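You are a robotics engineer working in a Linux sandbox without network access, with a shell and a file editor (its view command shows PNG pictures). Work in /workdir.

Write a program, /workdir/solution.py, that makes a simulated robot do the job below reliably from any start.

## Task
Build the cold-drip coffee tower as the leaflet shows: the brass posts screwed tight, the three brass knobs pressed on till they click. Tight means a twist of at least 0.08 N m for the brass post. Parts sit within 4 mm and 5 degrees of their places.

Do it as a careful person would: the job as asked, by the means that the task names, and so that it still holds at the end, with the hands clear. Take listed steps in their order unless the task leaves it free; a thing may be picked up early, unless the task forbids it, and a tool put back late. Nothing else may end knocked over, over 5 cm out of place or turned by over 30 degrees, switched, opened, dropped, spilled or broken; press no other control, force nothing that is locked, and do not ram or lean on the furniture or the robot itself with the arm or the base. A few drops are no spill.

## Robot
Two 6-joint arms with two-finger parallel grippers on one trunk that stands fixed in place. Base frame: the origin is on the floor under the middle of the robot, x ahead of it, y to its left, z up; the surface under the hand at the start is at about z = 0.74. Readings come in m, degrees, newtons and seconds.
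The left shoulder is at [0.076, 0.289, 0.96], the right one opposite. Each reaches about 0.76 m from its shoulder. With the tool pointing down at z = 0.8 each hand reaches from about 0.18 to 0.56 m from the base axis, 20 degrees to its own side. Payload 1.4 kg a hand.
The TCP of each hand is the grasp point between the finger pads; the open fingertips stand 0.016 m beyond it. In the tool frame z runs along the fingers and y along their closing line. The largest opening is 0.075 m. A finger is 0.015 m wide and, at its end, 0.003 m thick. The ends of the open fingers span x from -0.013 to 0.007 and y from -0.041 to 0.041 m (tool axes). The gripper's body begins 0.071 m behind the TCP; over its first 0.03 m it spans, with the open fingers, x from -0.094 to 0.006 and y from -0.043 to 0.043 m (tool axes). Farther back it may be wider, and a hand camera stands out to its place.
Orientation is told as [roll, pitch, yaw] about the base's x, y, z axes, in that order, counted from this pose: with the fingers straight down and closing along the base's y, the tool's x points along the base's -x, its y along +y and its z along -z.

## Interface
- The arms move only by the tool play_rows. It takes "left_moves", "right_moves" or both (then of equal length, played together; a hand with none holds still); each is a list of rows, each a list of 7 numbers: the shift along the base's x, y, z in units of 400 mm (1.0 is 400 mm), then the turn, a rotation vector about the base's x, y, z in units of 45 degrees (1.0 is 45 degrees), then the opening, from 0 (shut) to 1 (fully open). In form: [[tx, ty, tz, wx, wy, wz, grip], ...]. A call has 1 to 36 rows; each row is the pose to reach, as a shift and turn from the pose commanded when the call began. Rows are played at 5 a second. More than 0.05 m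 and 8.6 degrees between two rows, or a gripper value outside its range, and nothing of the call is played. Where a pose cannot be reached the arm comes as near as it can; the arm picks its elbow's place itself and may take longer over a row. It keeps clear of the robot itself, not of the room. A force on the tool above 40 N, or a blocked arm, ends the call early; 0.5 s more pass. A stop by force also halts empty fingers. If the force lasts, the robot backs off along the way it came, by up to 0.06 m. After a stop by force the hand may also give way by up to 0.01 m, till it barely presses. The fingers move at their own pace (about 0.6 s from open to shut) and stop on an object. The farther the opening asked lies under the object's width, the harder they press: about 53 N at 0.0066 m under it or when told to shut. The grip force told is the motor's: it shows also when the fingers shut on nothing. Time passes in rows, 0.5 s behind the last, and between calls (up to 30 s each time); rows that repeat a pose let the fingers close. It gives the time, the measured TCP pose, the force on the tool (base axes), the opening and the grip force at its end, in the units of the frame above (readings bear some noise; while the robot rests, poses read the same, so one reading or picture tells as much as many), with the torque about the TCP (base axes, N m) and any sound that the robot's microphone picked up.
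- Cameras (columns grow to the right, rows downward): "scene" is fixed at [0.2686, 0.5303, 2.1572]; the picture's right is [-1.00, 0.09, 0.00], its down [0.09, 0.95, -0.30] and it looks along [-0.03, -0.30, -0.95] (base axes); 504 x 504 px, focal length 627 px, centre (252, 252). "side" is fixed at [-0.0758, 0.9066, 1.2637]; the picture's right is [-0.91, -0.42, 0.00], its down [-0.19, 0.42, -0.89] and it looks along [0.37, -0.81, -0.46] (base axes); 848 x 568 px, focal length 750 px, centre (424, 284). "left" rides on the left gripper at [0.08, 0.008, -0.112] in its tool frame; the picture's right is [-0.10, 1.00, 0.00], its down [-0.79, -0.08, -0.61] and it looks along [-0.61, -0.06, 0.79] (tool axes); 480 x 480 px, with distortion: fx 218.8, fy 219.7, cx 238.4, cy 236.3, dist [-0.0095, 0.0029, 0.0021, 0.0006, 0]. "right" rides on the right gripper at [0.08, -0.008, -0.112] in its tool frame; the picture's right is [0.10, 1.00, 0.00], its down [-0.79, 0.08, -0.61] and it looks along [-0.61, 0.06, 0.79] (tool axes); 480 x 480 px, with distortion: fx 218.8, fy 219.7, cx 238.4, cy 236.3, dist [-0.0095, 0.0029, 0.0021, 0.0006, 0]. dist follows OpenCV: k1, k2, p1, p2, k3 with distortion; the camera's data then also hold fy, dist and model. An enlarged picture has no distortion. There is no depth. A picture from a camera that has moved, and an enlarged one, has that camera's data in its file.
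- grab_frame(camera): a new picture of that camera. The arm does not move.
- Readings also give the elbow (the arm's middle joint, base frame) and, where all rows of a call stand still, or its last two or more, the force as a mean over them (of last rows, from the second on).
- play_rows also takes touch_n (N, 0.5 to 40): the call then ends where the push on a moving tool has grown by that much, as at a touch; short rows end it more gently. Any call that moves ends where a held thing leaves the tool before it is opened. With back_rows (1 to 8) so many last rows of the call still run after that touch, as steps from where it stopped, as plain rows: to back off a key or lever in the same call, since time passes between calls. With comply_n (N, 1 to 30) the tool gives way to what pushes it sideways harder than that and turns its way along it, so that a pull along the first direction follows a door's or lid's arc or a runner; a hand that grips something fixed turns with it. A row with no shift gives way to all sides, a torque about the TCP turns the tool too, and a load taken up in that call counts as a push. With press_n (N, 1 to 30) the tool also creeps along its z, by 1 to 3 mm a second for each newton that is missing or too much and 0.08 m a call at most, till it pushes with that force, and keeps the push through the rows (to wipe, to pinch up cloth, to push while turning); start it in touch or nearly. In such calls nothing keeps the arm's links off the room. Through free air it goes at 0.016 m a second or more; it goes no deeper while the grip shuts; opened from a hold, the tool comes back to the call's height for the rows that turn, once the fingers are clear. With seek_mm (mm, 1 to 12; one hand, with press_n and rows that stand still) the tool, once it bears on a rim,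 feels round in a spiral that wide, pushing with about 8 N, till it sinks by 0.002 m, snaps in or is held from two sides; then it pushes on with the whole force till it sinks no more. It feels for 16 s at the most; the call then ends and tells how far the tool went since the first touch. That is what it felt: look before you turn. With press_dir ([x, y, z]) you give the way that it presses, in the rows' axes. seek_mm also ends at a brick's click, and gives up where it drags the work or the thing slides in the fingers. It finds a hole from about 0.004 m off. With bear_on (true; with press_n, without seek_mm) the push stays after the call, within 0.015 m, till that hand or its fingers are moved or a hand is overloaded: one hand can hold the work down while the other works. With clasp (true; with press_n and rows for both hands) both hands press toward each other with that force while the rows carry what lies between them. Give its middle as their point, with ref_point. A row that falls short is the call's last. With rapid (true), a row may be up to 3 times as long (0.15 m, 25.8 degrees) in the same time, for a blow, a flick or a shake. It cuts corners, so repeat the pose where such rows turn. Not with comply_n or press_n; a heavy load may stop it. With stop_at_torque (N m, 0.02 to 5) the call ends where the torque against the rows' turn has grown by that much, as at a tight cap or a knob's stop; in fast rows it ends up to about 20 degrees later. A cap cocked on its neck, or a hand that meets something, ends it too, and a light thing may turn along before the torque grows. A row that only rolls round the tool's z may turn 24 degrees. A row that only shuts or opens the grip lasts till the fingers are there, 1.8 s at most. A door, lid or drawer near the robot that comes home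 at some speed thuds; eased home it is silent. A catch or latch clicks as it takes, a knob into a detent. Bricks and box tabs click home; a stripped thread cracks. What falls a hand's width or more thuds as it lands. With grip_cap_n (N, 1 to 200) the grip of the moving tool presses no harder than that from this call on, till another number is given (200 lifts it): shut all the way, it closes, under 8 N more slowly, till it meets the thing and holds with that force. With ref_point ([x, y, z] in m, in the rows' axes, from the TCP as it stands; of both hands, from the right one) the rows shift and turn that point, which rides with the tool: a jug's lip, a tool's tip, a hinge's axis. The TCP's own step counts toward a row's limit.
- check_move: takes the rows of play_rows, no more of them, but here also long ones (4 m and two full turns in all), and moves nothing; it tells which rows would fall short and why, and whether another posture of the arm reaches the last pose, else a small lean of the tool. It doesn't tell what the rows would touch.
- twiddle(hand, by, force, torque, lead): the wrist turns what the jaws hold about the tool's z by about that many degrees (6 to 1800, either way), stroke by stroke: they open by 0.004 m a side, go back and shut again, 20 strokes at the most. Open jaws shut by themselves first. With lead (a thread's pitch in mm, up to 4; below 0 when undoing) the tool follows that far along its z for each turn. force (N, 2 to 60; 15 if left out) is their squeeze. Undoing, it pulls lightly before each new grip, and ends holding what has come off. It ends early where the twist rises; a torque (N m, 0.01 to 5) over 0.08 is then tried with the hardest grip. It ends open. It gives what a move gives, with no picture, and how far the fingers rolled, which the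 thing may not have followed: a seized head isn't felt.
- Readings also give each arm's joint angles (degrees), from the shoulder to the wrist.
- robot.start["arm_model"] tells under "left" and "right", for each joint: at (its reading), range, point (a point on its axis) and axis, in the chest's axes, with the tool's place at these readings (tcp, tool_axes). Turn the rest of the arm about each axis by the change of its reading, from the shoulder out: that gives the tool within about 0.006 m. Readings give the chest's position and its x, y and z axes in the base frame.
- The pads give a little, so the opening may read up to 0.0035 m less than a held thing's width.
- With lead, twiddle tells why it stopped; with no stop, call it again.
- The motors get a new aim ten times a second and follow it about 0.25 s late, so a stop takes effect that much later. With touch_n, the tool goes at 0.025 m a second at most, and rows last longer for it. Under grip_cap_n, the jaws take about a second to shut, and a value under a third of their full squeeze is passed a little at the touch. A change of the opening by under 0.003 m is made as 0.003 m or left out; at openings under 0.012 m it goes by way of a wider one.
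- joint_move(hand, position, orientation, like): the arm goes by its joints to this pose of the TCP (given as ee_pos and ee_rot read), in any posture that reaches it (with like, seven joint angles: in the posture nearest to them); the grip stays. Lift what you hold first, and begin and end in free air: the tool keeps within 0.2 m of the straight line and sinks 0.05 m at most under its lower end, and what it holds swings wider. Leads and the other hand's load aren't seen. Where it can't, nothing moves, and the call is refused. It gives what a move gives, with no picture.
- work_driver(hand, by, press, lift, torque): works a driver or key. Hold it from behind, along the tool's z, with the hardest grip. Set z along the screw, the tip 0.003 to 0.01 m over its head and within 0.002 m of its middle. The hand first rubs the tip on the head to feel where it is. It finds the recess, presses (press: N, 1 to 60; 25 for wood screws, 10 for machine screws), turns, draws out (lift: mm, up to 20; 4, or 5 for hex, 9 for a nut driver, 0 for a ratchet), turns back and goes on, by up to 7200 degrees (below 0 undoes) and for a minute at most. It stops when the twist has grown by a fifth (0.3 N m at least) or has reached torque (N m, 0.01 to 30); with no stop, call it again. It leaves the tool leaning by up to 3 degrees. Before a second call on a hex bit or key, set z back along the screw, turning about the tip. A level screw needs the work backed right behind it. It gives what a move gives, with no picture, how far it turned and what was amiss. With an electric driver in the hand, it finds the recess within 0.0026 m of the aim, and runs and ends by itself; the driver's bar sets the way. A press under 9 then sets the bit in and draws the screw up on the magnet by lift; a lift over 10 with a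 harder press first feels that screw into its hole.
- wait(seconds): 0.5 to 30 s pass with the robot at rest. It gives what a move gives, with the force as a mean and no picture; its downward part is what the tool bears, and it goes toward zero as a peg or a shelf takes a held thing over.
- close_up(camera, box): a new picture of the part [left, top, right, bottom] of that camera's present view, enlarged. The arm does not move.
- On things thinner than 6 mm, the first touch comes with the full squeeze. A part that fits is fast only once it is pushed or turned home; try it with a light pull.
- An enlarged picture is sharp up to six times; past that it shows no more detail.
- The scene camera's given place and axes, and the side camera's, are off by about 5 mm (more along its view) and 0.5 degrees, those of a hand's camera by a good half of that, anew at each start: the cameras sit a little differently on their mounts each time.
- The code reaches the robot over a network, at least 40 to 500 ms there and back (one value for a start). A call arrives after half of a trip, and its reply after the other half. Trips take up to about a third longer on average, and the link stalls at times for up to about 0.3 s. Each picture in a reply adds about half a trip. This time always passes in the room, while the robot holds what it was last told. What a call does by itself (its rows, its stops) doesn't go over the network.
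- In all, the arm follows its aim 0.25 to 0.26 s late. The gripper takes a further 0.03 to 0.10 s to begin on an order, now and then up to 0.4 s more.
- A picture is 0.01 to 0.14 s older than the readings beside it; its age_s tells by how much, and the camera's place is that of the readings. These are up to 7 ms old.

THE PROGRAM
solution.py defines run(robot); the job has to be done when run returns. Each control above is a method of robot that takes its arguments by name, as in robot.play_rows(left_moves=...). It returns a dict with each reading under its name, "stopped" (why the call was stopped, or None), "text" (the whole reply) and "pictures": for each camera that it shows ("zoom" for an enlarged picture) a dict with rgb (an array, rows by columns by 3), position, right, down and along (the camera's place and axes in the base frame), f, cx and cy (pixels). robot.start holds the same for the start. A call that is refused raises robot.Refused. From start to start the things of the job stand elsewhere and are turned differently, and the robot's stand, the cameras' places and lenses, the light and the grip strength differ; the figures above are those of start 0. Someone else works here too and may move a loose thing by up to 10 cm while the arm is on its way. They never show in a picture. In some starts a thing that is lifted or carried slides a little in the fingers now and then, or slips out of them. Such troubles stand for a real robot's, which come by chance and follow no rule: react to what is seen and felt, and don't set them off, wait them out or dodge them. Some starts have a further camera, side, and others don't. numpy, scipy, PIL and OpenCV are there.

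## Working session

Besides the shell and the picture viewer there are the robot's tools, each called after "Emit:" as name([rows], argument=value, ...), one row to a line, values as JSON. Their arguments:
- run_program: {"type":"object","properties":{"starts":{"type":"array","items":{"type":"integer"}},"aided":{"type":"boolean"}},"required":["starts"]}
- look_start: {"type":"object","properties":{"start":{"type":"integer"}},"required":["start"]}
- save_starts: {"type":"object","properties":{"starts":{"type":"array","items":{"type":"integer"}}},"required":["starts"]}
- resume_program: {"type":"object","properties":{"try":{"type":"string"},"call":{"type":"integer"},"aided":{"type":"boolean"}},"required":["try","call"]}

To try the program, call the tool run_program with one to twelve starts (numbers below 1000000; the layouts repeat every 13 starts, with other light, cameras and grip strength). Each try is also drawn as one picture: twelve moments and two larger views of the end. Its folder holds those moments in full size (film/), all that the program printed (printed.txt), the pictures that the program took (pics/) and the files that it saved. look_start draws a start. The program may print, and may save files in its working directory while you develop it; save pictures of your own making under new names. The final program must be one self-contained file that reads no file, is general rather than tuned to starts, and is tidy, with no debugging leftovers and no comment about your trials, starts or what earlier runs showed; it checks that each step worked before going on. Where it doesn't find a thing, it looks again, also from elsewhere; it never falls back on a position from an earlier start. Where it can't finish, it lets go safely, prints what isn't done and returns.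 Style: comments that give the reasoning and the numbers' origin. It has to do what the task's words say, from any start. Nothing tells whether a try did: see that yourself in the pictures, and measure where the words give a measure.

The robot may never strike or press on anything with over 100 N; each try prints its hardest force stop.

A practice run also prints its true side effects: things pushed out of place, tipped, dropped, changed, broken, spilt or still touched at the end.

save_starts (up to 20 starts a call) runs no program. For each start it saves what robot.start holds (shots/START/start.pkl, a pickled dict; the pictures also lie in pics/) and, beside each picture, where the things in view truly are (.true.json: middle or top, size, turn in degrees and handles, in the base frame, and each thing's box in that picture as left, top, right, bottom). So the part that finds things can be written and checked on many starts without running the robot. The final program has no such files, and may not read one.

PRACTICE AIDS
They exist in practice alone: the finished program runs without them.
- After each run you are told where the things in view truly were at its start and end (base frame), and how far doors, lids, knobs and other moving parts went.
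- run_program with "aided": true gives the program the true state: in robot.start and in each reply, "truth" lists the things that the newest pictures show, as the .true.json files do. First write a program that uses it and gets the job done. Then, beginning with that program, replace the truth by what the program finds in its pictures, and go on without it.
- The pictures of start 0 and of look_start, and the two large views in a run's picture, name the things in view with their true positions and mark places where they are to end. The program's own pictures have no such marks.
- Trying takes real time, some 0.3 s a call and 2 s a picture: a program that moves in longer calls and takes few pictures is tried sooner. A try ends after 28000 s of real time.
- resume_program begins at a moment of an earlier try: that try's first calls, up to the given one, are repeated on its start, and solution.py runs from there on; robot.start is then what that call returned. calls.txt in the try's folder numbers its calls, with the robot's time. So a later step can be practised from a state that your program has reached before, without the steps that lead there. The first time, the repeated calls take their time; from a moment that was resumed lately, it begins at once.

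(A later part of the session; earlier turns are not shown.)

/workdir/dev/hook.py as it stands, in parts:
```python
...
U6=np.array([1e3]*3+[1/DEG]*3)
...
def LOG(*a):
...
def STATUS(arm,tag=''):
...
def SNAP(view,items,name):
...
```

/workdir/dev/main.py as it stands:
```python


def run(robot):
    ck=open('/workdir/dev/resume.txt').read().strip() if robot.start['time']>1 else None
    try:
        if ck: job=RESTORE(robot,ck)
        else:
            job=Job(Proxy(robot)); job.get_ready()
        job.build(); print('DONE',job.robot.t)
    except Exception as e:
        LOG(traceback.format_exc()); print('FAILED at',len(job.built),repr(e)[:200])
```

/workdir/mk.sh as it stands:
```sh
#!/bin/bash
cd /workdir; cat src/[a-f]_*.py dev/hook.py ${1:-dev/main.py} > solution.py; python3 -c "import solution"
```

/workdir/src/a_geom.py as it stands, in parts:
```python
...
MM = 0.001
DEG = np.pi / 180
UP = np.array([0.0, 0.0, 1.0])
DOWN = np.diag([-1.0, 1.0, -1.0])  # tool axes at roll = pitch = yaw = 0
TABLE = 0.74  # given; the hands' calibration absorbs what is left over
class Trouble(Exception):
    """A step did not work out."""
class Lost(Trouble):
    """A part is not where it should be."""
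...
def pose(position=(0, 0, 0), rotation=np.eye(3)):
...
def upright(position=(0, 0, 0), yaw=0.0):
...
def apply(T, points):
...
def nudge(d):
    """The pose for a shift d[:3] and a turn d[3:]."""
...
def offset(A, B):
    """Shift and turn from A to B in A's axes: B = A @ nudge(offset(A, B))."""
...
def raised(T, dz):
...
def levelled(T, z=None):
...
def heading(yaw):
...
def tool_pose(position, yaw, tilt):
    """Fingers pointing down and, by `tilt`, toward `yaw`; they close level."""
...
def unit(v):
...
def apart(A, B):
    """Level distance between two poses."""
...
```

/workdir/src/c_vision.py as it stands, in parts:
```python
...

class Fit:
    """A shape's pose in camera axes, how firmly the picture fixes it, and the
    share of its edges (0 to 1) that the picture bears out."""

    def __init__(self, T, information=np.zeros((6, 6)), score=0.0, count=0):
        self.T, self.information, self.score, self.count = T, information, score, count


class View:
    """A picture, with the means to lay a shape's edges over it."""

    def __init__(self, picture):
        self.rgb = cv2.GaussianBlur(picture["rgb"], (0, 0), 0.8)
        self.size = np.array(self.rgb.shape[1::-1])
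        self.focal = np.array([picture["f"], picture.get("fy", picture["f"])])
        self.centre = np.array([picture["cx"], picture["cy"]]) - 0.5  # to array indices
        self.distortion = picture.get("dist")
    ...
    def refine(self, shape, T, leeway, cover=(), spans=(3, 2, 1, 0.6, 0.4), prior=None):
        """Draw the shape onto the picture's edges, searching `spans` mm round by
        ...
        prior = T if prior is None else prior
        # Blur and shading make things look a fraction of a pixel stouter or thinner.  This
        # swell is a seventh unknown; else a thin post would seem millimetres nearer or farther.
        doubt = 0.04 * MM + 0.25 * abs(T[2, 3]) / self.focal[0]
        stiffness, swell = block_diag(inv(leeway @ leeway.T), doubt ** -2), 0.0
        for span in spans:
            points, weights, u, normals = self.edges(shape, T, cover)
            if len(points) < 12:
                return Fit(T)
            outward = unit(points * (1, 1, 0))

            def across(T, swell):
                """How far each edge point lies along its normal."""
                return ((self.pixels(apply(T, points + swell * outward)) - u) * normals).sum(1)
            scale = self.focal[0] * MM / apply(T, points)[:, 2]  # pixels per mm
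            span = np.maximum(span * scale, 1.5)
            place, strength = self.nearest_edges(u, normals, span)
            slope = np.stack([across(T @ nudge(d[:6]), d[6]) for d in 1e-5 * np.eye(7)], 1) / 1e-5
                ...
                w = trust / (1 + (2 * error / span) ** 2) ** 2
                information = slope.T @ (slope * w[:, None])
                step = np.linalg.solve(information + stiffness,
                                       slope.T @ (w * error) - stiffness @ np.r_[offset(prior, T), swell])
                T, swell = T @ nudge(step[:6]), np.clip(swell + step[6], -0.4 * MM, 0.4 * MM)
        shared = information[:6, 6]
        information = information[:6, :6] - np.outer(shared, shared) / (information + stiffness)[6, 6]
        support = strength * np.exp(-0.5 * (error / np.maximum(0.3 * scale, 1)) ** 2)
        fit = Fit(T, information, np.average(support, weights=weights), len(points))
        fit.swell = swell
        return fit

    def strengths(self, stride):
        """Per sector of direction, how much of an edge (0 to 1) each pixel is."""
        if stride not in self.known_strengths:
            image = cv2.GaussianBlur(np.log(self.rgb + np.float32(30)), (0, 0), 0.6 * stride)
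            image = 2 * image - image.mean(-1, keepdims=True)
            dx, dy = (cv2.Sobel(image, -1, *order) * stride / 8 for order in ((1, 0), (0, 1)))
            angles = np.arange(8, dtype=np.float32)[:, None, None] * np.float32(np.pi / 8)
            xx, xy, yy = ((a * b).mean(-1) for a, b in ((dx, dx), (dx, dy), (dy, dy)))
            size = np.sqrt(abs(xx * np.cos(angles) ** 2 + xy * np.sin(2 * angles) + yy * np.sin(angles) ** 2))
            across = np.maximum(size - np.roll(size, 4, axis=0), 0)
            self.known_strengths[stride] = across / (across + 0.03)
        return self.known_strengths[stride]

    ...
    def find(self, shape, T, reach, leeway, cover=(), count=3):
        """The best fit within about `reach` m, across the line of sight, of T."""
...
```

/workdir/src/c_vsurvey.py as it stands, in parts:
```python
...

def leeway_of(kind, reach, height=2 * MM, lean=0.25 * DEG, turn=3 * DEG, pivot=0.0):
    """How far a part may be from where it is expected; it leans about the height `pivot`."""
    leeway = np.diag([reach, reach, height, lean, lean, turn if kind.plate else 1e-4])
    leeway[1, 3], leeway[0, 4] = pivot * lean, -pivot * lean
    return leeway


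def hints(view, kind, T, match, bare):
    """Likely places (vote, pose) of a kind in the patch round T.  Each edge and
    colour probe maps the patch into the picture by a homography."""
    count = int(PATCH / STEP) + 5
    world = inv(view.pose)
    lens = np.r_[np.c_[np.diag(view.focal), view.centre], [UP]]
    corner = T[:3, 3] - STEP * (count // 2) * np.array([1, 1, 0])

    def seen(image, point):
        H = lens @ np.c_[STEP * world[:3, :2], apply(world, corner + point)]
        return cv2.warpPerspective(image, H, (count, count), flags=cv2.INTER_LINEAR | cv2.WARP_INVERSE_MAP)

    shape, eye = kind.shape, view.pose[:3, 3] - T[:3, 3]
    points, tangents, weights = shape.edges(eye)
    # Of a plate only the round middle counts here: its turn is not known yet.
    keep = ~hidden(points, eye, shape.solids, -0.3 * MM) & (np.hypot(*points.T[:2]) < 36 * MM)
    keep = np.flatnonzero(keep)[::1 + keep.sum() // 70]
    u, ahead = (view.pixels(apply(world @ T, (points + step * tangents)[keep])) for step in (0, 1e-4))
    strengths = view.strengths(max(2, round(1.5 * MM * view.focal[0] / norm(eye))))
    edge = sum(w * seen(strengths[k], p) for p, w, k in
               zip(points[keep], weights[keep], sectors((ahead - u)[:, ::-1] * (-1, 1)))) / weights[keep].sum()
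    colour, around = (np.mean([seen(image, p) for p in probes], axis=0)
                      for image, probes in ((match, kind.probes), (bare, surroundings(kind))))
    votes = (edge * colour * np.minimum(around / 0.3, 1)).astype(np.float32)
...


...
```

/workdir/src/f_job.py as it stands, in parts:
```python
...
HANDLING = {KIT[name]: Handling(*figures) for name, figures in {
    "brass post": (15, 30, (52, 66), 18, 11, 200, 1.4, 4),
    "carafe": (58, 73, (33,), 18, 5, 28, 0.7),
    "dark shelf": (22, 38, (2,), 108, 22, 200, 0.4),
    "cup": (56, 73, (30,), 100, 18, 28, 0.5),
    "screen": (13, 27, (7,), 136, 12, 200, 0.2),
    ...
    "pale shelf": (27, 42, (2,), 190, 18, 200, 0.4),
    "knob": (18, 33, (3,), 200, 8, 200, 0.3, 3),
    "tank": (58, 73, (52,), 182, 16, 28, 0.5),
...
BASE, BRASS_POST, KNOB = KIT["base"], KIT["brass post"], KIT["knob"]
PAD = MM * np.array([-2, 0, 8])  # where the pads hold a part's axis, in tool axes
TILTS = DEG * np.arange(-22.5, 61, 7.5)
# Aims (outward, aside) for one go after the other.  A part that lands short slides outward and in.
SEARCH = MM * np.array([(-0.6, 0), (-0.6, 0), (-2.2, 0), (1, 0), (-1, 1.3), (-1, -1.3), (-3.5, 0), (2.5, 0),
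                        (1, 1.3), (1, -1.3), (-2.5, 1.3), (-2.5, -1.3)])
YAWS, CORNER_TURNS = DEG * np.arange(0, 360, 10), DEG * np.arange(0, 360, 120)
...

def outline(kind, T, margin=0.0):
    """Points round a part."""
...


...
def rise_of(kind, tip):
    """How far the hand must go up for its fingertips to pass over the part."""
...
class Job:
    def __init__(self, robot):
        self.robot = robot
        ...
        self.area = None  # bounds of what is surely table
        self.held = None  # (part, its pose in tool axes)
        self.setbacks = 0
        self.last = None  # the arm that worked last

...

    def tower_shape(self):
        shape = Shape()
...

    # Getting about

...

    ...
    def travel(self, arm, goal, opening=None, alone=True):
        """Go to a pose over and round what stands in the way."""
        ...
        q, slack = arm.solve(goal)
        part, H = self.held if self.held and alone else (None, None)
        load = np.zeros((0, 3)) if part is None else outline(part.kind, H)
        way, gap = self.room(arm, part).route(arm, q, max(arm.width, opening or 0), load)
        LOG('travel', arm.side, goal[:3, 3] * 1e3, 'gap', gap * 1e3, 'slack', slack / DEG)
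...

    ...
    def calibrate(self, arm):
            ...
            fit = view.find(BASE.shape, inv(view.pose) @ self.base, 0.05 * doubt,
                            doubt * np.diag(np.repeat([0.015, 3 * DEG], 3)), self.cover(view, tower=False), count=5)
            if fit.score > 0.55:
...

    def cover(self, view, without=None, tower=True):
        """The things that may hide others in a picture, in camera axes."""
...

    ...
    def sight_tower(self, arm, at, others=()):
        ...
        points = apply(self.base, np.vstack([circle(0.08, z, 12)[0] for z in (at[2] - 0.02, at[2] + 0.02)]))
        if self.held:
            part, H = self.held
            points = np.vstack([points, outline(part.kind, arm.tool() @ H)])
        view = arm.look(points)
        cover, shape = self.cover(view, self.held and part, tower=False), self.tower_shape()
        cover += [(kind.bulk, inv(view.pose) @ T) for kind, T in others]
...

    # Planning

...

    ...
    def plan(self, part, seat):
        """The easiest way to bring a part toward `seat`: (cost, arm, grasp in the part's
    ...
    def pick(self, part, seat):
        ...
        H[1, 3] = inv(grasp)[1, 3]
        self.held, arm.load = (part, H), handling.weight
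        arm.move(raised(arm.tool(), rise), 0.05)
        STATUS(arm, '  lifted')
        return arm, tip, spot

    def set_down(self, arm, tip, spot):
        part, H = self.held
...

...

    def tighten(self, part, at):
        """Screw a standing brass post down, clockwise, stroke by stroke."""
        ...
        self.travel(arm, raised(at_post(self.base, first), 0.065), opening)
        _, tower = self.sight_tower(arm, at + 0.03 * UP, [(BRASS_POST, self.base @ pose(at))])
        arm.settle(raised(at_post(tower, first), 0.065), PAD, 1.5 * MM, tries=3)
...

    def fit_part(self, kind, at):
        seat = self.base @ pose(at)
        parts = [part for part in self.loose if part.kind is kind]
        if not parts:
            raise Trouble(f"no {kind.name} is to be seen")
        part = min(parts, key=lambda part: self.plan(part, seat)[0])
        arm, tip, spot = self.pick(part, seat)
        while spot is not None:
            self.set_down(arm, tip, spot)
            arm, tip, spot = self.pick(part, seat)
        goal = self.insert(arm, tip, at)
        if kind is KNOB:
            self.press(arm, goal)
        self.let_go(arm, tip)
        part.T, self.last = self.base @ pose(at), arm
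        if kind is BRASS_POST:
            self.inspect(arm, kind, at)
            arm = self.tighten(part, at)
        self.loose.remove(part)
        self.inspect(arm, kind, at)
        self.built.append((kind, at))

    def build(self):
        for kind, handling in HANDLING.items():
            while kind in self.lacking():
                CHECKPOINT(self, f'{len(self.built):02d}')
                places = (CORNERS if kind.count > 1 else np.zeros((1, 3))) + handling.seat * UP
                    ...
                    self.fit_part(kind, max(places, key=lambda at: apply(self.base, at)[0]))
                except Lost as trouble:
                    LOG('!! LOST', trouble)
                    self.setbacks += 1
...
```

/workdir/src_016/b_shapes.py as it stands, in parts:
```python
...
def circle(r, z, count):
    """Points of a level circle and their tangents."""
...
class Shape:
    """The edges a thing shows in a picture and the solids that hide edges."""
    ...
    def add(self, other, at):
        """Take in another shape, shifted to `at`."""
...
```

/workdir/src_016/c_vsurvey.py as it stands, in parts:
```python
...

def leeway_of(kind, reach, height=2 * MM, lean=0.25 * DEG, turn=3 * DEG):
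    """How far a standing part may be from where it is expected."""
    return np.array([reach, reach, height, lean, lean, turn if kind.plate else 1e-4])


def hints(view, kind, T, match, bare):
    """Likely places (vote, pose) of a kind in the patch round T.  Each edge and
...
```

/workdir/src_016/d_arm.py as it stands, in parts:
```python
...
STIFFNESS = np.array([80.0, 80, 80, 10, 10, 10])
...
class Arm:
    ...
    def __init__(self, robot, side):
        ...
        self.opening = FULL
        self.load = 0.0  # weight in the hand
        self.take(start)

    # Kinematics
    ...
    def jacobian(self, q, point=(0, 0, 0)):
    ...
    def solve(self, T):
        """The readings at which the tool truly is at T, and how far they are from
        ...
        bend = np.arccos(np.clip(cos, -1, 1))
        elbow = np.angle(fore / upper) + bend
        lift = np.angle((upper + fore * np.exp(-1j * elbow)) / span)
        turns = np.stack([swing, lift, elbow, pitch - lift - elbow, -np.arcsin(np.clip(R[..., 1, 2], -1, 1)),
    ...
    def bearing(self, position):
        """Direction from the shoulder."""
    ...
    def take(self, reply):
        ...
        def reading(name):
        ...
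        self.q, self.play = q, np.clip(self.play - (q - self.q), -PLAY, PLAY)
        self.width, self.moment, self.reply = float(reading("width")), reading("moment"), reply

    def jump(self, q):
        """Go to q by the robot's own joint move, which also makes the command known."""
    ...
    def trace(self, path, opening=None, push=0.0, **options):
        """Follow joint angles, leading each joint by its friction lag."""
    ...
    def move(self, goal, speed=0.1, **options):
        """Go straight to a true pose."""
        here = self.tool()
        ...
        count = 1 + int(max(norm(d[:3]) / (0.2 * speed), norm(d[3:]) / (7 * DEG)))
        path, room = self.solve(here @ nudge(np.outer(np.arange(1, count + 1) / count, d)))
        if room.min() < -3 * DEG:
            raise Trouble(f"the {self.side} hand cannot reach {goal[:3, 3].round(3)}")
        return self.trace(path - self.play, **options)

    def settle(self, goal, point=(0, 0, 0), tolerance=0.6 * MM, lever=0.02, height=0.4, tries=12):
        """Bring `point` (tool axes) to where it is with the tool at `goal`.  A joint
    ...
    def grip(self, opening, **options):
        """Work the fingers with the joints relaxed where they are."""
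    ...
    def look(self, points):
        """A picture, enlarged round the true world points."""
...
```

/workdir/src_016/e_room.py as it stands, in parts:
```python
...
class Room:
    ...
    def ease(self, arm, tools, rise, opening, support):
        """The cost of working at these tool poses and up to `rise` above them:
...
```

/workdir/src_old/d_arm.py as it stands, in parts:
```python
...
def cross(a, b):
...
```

```bash
cd /workdir; python3 - <<'E'
def sub(path, old, new, count=1):
    s=open(path).read(); assert s.count(old)>=1,(path,old[:60]); open(path,'w').write(s.replace(old,new) if count==0 else s.replace(old,new,count))
def between(path, a, b, new):
    s=open(path).read(); i=s.index(a); j=s.index(b,i) if b else len(s); open(path,'w').write(s[:i]+new+s[j:])
open('dev/ed.py','w').write('''def sub(path, old, new, count=1):
    path='/workdir/src/'+path if '/' not in path else path
    s=open(path).read(); assert s.count(old)>=1,(path,old[:60]); open(path,'w').write(s.replace(old,new) if count==0 else s.replace(old,new,count))
def between(path, a, b, new):
    path='/workdir/src/'+path if '/' not in path else path
    s=open(path).read(); i=s.index(a); j=s.index(b,i) if b else len(s); open(path,'w').write(s[:i]+new+s[j:])
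''')
# vision
between('src/c_vision.py','class Fit:','class View:','''class Fit:
    """A shape's pose in camera axes, the share of its edges (0 to 1) that the picture
    bears out, how firmly the picture fixes the pose, and the leeway that is left."""

    def __init__(self, T, leeway, score=0.0, information=np.zeros((6, 6))):
        self.T, self.score, self.information = T, score, information
        self.leeway = np.linalg.cholesky(inv(information + inv(leeway @ leeway.T)))


''')
sub('src/c_vision.py','                return Fit(T)\n','                return Fit(T, leeway)\n')
between('src/c_vision.py','        fit = Fit(T, information, np.average','    def strengths','''        return Fit(T, leeway, np.average(support, weights=weights), information)

''')
between('src/c_vsurvey.py','def leeway_of(','def hints(','''def leeway_of(kind, reach, height=2 * MM, lean=0.25 * DEG, turn=3 * DEG):
    """How far a part may be from where it is expected."""
    return np.diag([reach, reach, height, lean, lean, turn if kind.plate else 1e-4])


''')
# arm
sub('src/d_arm.py','''        elbow = np.angle(fore / upper) + bend
''','''        elbow = np.angle(fore / upper) + np.maximum(bend, 8 * DEG)
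''')
sub('src/d_arm.py','''        path, room = self.solve(here @ nudge(np.outer(np.arange(1, count + 1) / count, d)))
        if room.min() < -3 * DEG:
            raise Trouble(f"the {self.side} hand cannot reach {goal[:3, 3].round(3)}")
''','''        path = self.solve(here @ nudge(np.outer(np.arange(1, count + 1) / count, d)))[0]
''')
sub('src/d_arm.py','"""Go straight to a true pose."""','"""Go straight to a true pose, or as near as the joints allow."""')
sub('src/d_arm.py','''        self.load = 0.0  # weight in the hand
''','''        self.load = 0.0  # weight in the hand
        self.snaps = 0  # how many were heard while this arm worked
''')
sub('src/d_arm.py','''reading("moment"), reply
''','''reading("moment"), reply
        self.snaps += any(sound in str(reply.get("heard")) for sound in ("snap", "click"))
''')
f='src/f_job.py'
sub(f,'"knob": (18, 33, (3,), 200, 8, 200, 0.3, 3)','"knob": (18, 33, (4.5,), 200, 8, 200, 0.3, 3)')
sub(f,'''def outline(kind''','''class Hold:
    """A part in a hand: the fingertips' height on it, and its pose in tool axes,
    as it was taken and as it was last seen."""

    def __init__(self, arm, part, tip, H):
        self.arm, self.part, self.tip, self.taken, self.H = arm, part, tip, H, H

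    def leeway(self):
        """The pads fix it across their faces; it may sink and swing between them."""
        to_part = inv(self.taken)
        across = unit(np.cross(to_part[:3, 1], UP))
        R, pad = np.c_[across, np.cross(UP, across), UP], apply(to_part, PAD)
        spreads = [1 * MM, 0.4 * MM, 3 * MM, 0.8 * DEG, 2 * DEG, 1.5 * DEG if self.part.kind.plate else 1e-4]
        return np.block([[R, np.cross(pad, R.T).T], [0 * R, R]]) * spreads


def outline(kind''')
sub(f,'        self.held = None  # (part, its pose in tool axes)\n','        self.held = None\n')
between(f,'    def tower_shape(self):','    # Getting about','''    def frame_shape(self):
        """The tower without the parts that sit in it with play."""
        shape = Shape()
        for kind, at in self.built:
            if kind.name not in INSETS:
                shape.add(kind.shape, at)
        return shape

''')
sub(f,'PAD = MM *','INSETS = ("carafe", "cup", "screen", "tank", "lid")\nPAD = MM *')
sub(f,'''        part, H = self.held if self.held and alone else (None, None)
        load = np.zeros((0, 3)) if part is None else outline(part.kind, H)
''','''        part = self.held.part if self.held and self.held.arm is arm else None
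        load = np.zeros((0, 3)) if part is None else outline(part.kind, self.held.H)
''')
sub(f,'self.cover(view, tower=False), count=5)','self.cover(view), count=5)')
between(f,'    def cover(self, view','    # Planning','''    def cover(self, view, without=None, frame=False):
        """What may hide things in a picture, in camera axes; the tower's frame only if asked."""
        things = [(kind, T) for k, (kind, T) in enumerate(self.things(without))
                  if frame or k >= len(self.built) or kind.name in INSETS]
        return [(kind.bulk, inv(view.pose) @ T) for kind, T in things if apart(T, view.pose) < 0.4]

    def locate(self, arm, part, reach=0.012):
        """A loose part's pose as the hand's camera sees it now, or None."""
        view, kind = arm.look(outline(part.kind, part.T, reach)), part.kind
        cover = self.cover(view, part, frame=True)
        fit = view.find(kind.shape, inv(view.pose) @ part.T, reach, leeway_of(kind, reach, 3 * MM), cover)
        SNAP(view, [(kind.shape, fit.T, cover)], f'locate {kind.name} {fit.score:.2f}')
        LOG('locate', kind.name, round(fit.score, 2), offset(part.T, view.pose @ fit.T) * U6)
        return levelled(view.pose @ fit.T) if fit.score > 0.35 else None

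    def sight_tower(self, arm, at, close=None):
        """The tower's pose as the hand's camera sees it round the place `at`.  A wide
        picture tells the distance; a `close` one, if given, sharpens the rest."""
        view = arm.look(apply(self.base, np.vstack([circle(0.08, at[2] + dz, 12)[0] for dz in (-0.02, 0.02)])))
        shape, cover = self.frame_shape(), self.cover(view)
        fit = view.find(shape, inv(view.pose) @ self.base, 10 * MM, leeway_of(BASE, 5 * MM, lean=0.4 * DEG), cover)
        tower = view.pose @ fit.T
        SNAP(view, [(shape, fit.T, cover)], f'tower {fit.score:.2f}')
        text = f'{fit.score:.2f} {offset(self.base @ pose(at), tower @ pose(at)) * U6}'
        if fit.score < 0.35:
            LOG('  tower', text)
            raise Lost("the tower is not where it was")
        if close:
            fit = close.refine(shape, inv(close.pose) @ tower, 2 * fit.leeway, self.cover(close), spans=(1, 0.6, 0.4))
            text += f' close {fit.score:.2f} {offset(tower @ pose(at), close.pose @ fit.T @ pose(at))[:3] * 1e3}'
            tower = close.pose @ fit.T
        LOG('  tower', text)
        self.base = levelled(tower @ pose(at[2] * UP), TABLE)
        return tower

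    def sight_held(self, *points):
        """Fit the held part anew in a picture that also takes in `points`."""
        hold, kind = self.held, self.held.part.kind
        arm = hold.arm
        if arm.width < HANDLING[kind].width - 6 * MM:
            raise Lost(f"the {kind.name} has slipped from the fingers")
        view = arm.look(np.vstack([outline(kind, arm.tool() @ hold.H, 6 * MM), *points]))
        taken = inv(arm.mount) @ hold.taken
        fit = view.find(kind.shape, taken, 6 * MM, hold.leeway())
        if fit.score < 0.45 or norm(inv(hold.leeway()) @ offset(taken, fit.T)) > 3:  # it has slid
            again = view.find(kind.shape, taken, 20 * MM, 4 * hold.leeway(), count=6)
            fit = again if again.score > fit.score - 0.02 else fit
        hold.H, hold.part.T = arm.mount @ fit.T, view.pose @ fit.T
        SNAP(view, [(kind.shape, fit.T, ())], f'held {fit.score:.2f}')
        LOG('  held', kind.name, round(fit.score, 2), offset(hold.taken, hold.H) * U6, 'w %.1f' % (arm.width * 1e3))
        return view

    def sight_seated(self, view, kind, seat, cover):
        """Fit a part near its seat; pins and holes leave it little play."""
        play = 1.5 * MM if kind.name in INSETS else 0.7 * MM
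        return view.find(kind.shape, inv(view.pose) @ seat, 8 * MM, leeway_of(kind, play, 3 * MM, 1.5 * DEG), cover)

''')
sub(f,'''        self.held, arm.load = (part, H), handling.weight
''','''        self.held, arm.load = Hold(arm, part, tip, H), handling.weight
''')
sub(f,'        return arm, tip, spot\n','        return spot\n')
between(f,'    def set_down(self','    def tighten(self','''    def set_down(self, spot):
        hold = self.held
        arm, part, kind, rise = hold.arm, hold.part, hold.part.kind, rise_of(hold.part.kind, hold.tip)
        self.sight_held()
        spots = spot @ upright(yaw=CORNER_TURNS if kind.plate else YAWS)
        cost = self.room(arm, part).ease(arm, spots @ inv(hold.H), rise, HANDLING[kind].release, TABLE)
        spot = spots[cost.argmin()]
        LOG('SET DOWN', kind.name, spot[:3, 3] * 1e3, cost.min())
        self.travel(arm, raised(spot @ inv(hold.H), rise))
        self.sight_held()
        goal = spot @ inv(hold.H)
        arm.move(raised(goal, 8 * MM), 0.06)
        arm.settle(raised(goal, 6 * MM), hold.H[:3, 3], 1.5 * MM, tries=3)
        arm.move(raised(goal, -5 * MM), 0.015)
        STATUS(arm, f'  set {offset(spot, arm.tool() @ hold.H) * U6}')
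        self.let_go(levelled(arm.tool() @ hold.H, TABLE))

    def aim(self, seat):
        """The tool pose that puts the held part on `seat` (tower axes)."""
        hold, at = self.held, seat[:3, 3]
        kind = hold.part.kind
        view = self.sight_held(apply(self.base @ seat, circle(kind.radius + 8 * MM, 0, 12)[0]))
        goal = self.sight_tower(hold.arm, at, view) @ seat
        below, its_place = self.built[-1]
        if kind.name in ("screen", "lid"):  # they go into a part that has play itself
            cover = [(kind.bulk, inv(view.pose) @ hold.part.T), (self.frame_shape(), inv(view.pose) @ goal @ inv(seat))]
            fit = self.sight_seated(view, below, goal @ pose(its_place - at), cover)
            LOG('  into', below.name, round(fit.score, 2), offset(goal @ pose(its_place - at), view.pose @ fit.T) * U6)
            goal[:2, 3] += 0.7 * (apply(view.pose @ fit.T, at - its_place) - goal[:3, 3])[:2]
        return goal @ inv(hold.H)

    def insert(self, at):
        """Bring the held part to its place `at` in the tower."""
        hold = self.held
        arm, kind = hold.arm, hold.part.kind
        handling, approach = HANDLING[kind], self.approach(kind, hold.tip)
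        self.sight_held()
        seats = upright(at, CORNER_TURNS if kind.plate else YAWS)
        cost = self.room(arm, hold.part).ease(arm, self.base @ seats @ inv(hold.H), approach, handling.release,
                                              TABLE + at[2] + handling.entry * (not kind.plate))
        if cost.min() == np.inf:
            raise Trouble(f"the {kind.name} cannot be set in as it is held")
        seat = seats[cost.argmin()]
        self.travel(arm, raised(self.base @ seat @ inv(hold.H), approach))
        self.sight_held()
        self.sight_tower(arm, at + 0.1 * UP * (kind.name == "carafe"))
        arm.move(raised(self.base @ seat @ inv(hold.H), handling.entry + 7 * MM), 0.06)
        for out, side in SEARCH:
            goal = self.aim(seat)
            ahead = arm.bearing(goal[:3, 3])
            if self.lower(goal, out * heading(ahead) + side * heading(ahead + 90 * DEG)):
                LOG('  IN', kind.name, (lambda g: (apply(arm.tool(), hold.H[:3, 3]) - apply(g, hold.H[:3, 3])) @ upright(yaw=ahead)[:3, :3] * 1e3)(self.aim(seat)))
                return
            arm.move(raised(goal, handling.entry + 5 * MM), 0.04)
        raise Trouble(f"the {kind.name} does not go in")

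    def lower(self, goal, aside):
        """One go at bringing the held part down to its seat.  The push stays at a few
        newtons: more would bend the wrist aside, drag the tower or turn the part in the pads."""
        arm, kind, foot = self.held.arm, self.held.part.kind, self.held.H[:3, 3]
        handling = HANDLING[kind]

        def over():
            return apply(arm.tool(), foot) - apply(goal, foot)
        # It enters by the shoulder alone: one joint cannot stray from its arc.
        arc = arm.jacobian(arm.q, foot)[:3, 1]
        e = arm.settle(pose(aside + 3 * MM * arc / arc[2]) @ raised(goal, handling.entry), foot,
                       lever=0.06 if kind.plate else 0.005, tries=8)
        before = over()
        turn = (handling.entry - 8 * MM - over()[2]) / arc[2]
        arm.trace(arm.q + np.outer((0.3, 0.55, 0.8, 1), turn * np.eye(6)[1]))
        R = upright(yaw=arm.bearing(goal[:3, 3]))[:3, :3] * 1e3
        LOG(f'  settle {e * 1e3:.1f} land', (before - arc / arc[2] * (before[2] - handling.entry)) @ R, 'dip', over() @ R)
        while over()[2] > handling.rest + 1.5 * MM:
            here = over()
            entered = here[2] < handling.entry - 3 * MM
            stay = here * (1, 1, 0) * (not entered or kind.count > 1)
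            arm.move(raised(pose(stay) @ goal, max(here[2] - (8 if entered else 4) * MM, handling.rest - 2 * MM)), 0.015)
            step = over() - here
            STATUS(arm, f'   down {over() @ R}')
            if step[2] > -1.2 * MM or (not entered and norm(step[:2]) > 3 * MM):
                break
        return over()[2] < min(handling.rest + 3 * MM, handling.entry - 2.5 * MM)

    def press(self, arm, most, heard):
        """Push straight down, harder step by step, till more snaps than `heard` are heard."""
        q, start = arm.q, arm.tool()
        # The robot takes a wrist for blocked that trails its command by some 20 degrees.
        most = min(most, 16 * DEG / abs(arm.jacobian(q)[2] / STIFFNESS).max())
        for push in np.linspace(8, most, 1 + int(most / 4)):
            if arm.snaps > heard or not arm.trace([q] * 2, push=push):
                break
            STATUS(arm, f'  push {push:.0f} {(arm.tool() - start)[:3, 3] * 1e3}')
        arm.move(raised(start, -MM))
        return arm.snaps > heard

    def press_on_top(self, part, at):
        """Press a knob that stands on its pin home with the fingertips.  At a tilt of
        10 degrees the push runs through the wrist and does not bend it."""
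        top, gap, options = at + KNOB.height * UP, 7 * MM, []
        for arm in self.arms:
            room = self.room(arm, part)
            for tilt in DEG * np.array([10, 0, 20, 30]):
                tools = tool_pose(top, YAWS, tilt) @ pose(-TIP)
                cost = room.ease(arm, self.base @ tools, 0.03, gap, TABLE + at[2]) + (tilt / (15 * DEG) - 0.7) ** 2
                options.append((cost.min(), arm, tools[cost.argmin()]))
        cost, arm, tool = min(options, key=lambda option: option[0])
        if cost == np.inf:
            raise Trouble("neither hand can press the knob")
        LOG('PRESS ON TOP', arm.side, cost)
        self.travel(arm, raised(self.base @ tool, 0.03), gap)
        goal = self.sight_tower(arm, at) @ tool
        arm.settle(raised(goal, 7 * MM), TIP, tries=8)
        arm.move(goal, 0.015)
        snapped = self.press(arm, 36, arm.snaps)
        arm.move(raised(goal, 0.03), 0.05)
        return snapped, arm

    def let_go(self, T):
        """Open the hand over a part that stands at T, and rise clear of it."""
        hold, self.held = self.held, None
        hold.arm.load, hold.part.T = 0.0, T
        hold.arm.grip(HANDLING[hold.part.kind].release)
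        hold.arm.move(raised(hold.arm.tool(), rise_of(hold.part.kind, hold.tip)), 0.06)

    def inspect(self, arm, part, at, proud=0.0):
        """Make sure that a part sits at its place, or up to `proud` above it."""
        kind = part.kind
        view = arm.look(outline(kind, part.T, 0.012))
        tower = self.sight_tower(arm, at + kind.height / 2 * UP, view)
        cover = [(self.frame_shape(), inv(view.pose) @ tower)]
        fit = self.sight_seated(view, kind, tower @ pose(at), cover)
        off = offset(tower @ pose(at), view.pose @ fit.T)
        SNAP(view, [(kind.shape, fit.T, cover)], f'inspect {fit.score:.2f}')
        LOG('INSPECT', kind.name, round(fit.score, 2), off * U6)
        if fit.score < 0.35:
            raise Lost(f"the {kind.name} is not seen in the tower")
        part.T = self.base @ pose(at) @ nudge(off)
        if norm(off[:2]) > 3.5 * MM or abs(off[2]) > 3 * MM + proud or norm(off[3:]) > 4 * DEG:
            raise Trouble(f"the {kind.name} does not sit right")

''')
sub(f,'TILTS = DEG','TIP = MM * np.array([4.5, 0, 17.2])  # the fingertips\' foremost corner\nTILTS = DEG')
sub(f,'_, tower = self.sight_tower(arm, at + 0.03 * UP, [(BRASS_POST, self.base @ pose(at))])','tower = self.sight_tower(arm, at + 0.03 * UP)',0)
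between(f,'    def fit_part(self','    def build(self','''    def fit_part(self, kind, at):
        seat = self.base @ pose(at)
        parts = [part for part in self.loose if part.kind is kind]
        if not parts:
            raise Lost(f"no {kind.name} is to be seen")
        part = min(parts, key=lambda part: self.plan(part, seat)[0])
        while (spot := self.pick(part, seat)) is not None:
            self.set_down(spot)
        arm = self.last = self.held.arm
        heard = arm.snaps
        self.insert(at)
        home = kind is not KNOB or self.press(arm, 26, heard)  # the pads hold about 25 N
        self.let_go(self.base @ pose(at))
        if kind is BRASS_POST:
            self.inspect(arm, part, at, proud=5 * MM)
            arm = self.tighten(part, at)
        if not home:
            self.inspect(arm, part, at, proud=4 * MM)
            home, arm = self.press_on_top(part, at)
        self.inspect(arm, part, at)
        if not home:
            raise Trouble("the knob does not click")
        self.loose.remove(part)
        self.built.append((kind, at))

''')
sub(f,'''                    self.held = None
                    for arm in self.arms:
''','''                    if self.held and self.held.arm.width > 4 * MM:
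                        raise
                    self.held = None
                    for arm in self.arms:
''')
E
grep -n "fit.count\|\.count" src/*.py | head -20; ./mk.sh; cat dev/plan_all.py | head -40
```

```text
src/b_shapes.py:155:        self.name, self.shape, self.count, self.colour = name, shape, count, colour
src/f_job.py:203:        counts = {kind: kind.count - sum(other is kind for other, _ in self.built) for kind in KIT.values()}
src/f_job.py:468:            stay = here * (1, 1, 0) * (not entered or kind.count > 1)
src/f_job.py:611:                places = (CORNERS if kind.count > 1 else np.zeros((1, 3))) + handling.seat * UP
exec(open('/workdir/dev/lib.py').read())
import sys
class R: pass
for n in map(int,sys.argv[1:]):
    r=R(); r.start=pickle.load(open(f'shots/{n%13}/start.pkl','rb')); job=Job(r)
    full,ts=tiles(26+n); S=[(v,PATCHES[v.uncovered(apply(inv(v.pose),PATCHES))]) for v in ts]
    job.sort_out([S],{BASE:1,**job.lacking()}); job.stands=stand_heights([S]); job.shift=(job.base[:3,3]-dict(truth(n))['base'][:3,3])
    job.rack=[p.T[:3,3] for p in job.loose if p.kind.floor>TABLE]
    job.area=ConvexHull([T[:2,3] for _,T in job.things()]).equations
    H=job.room(job.arms[0]).heights; cv2.imwrite(f'/tmp/m{n:02d}.png',cv2.applyColorMap(np.uint8(np.clip((H[100:520,80:720]-.74)/.3,0,1)**.5*255),cv2.COLORMAP_JET)[::-1,::-1])
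    out=[]; t0=time.time()
    for kind,h in HANDLING.items():
        for at in sorted((CORNERS if kind.count>1 else np.zeros((1,3)))+h.seat*UP,key=lambda at:-apply(job.base,at)[0]):
            ps=[(job.plan(p,job.base@pose(at)),p) for p in job.loose if p.kind is kind]
            if ps:
                pl,p=min(ps,key=lambda x:x[0][0]); job.loose.remove(p)
                (pl[0]>1) and out.append(f"{kind.name[:2]+kind.name[-2:]}:"+(f"{pl[1].side[0]}{lean_of(pl[2]@pose(rotation=DOWN))/DEG:.0f}/{pl[0]:.1f}{'' if pl[4] is None else 'STAGE'}" if pl[0]<np.inf else 'XXXX'))
            job.built.append((kind,at))
    print(n,' '.join(out),'%.0fs'%(time.time()-t0))
```

```bash
cd /workdir; python3 - <<'E'
exec(open('dev/ed.py').read())
sub('f_job.py','''                    self.held = None
                    for arm in self.arms:
''','''                    if self.held:
                        self.loose.remove(self.held.part)
                    self.held = None
                    for arm in self.arms:
''')
sub('f_job.py','''                except Lost as trouble:
''','''                except Trouble as trouble:
''')
sub('f_job.py','''                    if self.held and self.held.arm.width > 4 * MM:
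                        raise
''','''                    if self.held and self.held.arm.width > 4 * MM:
                        raise
                    if not isinstance(trouble, Lost):
                        continue
''')
E
./mk.sh; python3 -m pyflakes solution.py 2>&1 | head; python3 -c "import pylint" 2>&1; free -m; sed -n '/def build/,$p' src/f_job.py
```

```text
python3.13: No module named pyflakes
Traceback (most recent call last):
  File "<string>", line 1, in <module>
    import pylint
ModuleNotFoundError: No module named 'pylint'
               total        used        free      shared  buff/cache   available
Mem:            3984         388        3498          13         324        3596
Swap:              0           0           0
    def build(self):
        for kind, handling in HANDLING.items():
            while kind in self.lacking():
                CHECKPOINT(self, f'{len(self.built):02d}')
                places = (CORNERS if kind.count > 1 else np.zeros((1, 3))) + handling.seat * UP
                places = [at for at in places if not any(other is kind and norm(at - used) < MM for other, used in self.built)]
                # The far corner first, so that the hand need not reach over a finished one.
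                try:
                    self.fit_part(kind, max(places, key=lambda at: apply(self.base, at)[0]))
                except Trouble as trouble:
                    LOG('!! LOST', trouble)
                    self.setbacks += 1
                    if self.setbacks > 4:
                        raise
                    if self.held and self.held.arm.width > 4 * MM:
                        raise
                    if not isinstance(trouble, Lost):
                        continue
                    if self.held:
                        self.loose.remove(self.held.part)
                    self.held = None
                    for arm in self.arms:
                        arm.load = 0.0
                    cameras = [self.scene_sights(), *map(self.hand_sights, self.arms)]
                    DUMP(self, f'cams{self.robot.n}', [[(v.rgb, v.focal, v.centre, v.pose, p) for v, p in c] for c in cameras])
                    self.sort_out(cameras, self.lacking())
        for arm in self.arms:
            self.park(arm)
```

```bash
cd /workdir; cat > dev/names.py <<'E'
import dis,builtins,types,sys,ast
sys.path.insert(0,'/workdir'); import solution
src=open('/workdir/solution.py').read(); top=compile(src,'s','exec')
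def walk(c):
    for i in dis.get_instructions(c):
        if i.opname=='LOAD_GLOBAL' and not hasattr(solution,i.argval) and not hasattr(builtins,i.argval): print('undefined',i.argval,c.co_name)
    for k in c.co_consts:
        if isinstance(k,types.CodeType): walk(k)
walk(top)
t=ast.parse(src)
defined={n.name for n in ast.walk(t) if isinstance(n,ast.FunctionDef)}|{n.attr for n in ast.walk(t) if isinstance(n,ast.Attribute) and isinstance(n.ctx,ast.Store)}
for n in ast.walk(t):
    if isinstance(n,ast.Attribute) and isinstance(n.value,ast.Name) and n.value.id in('self','arm','hold','view','fit','part','kind','handling','room') and n.attr not in defined and not n.attr.startswith('__'): print('attr?',n.value.id,n.attr,n.lineno)
E
echo 'python3 dev/names.py' >> mk.sh; ./mk.sh
```

```text
attr? fit any 974
```

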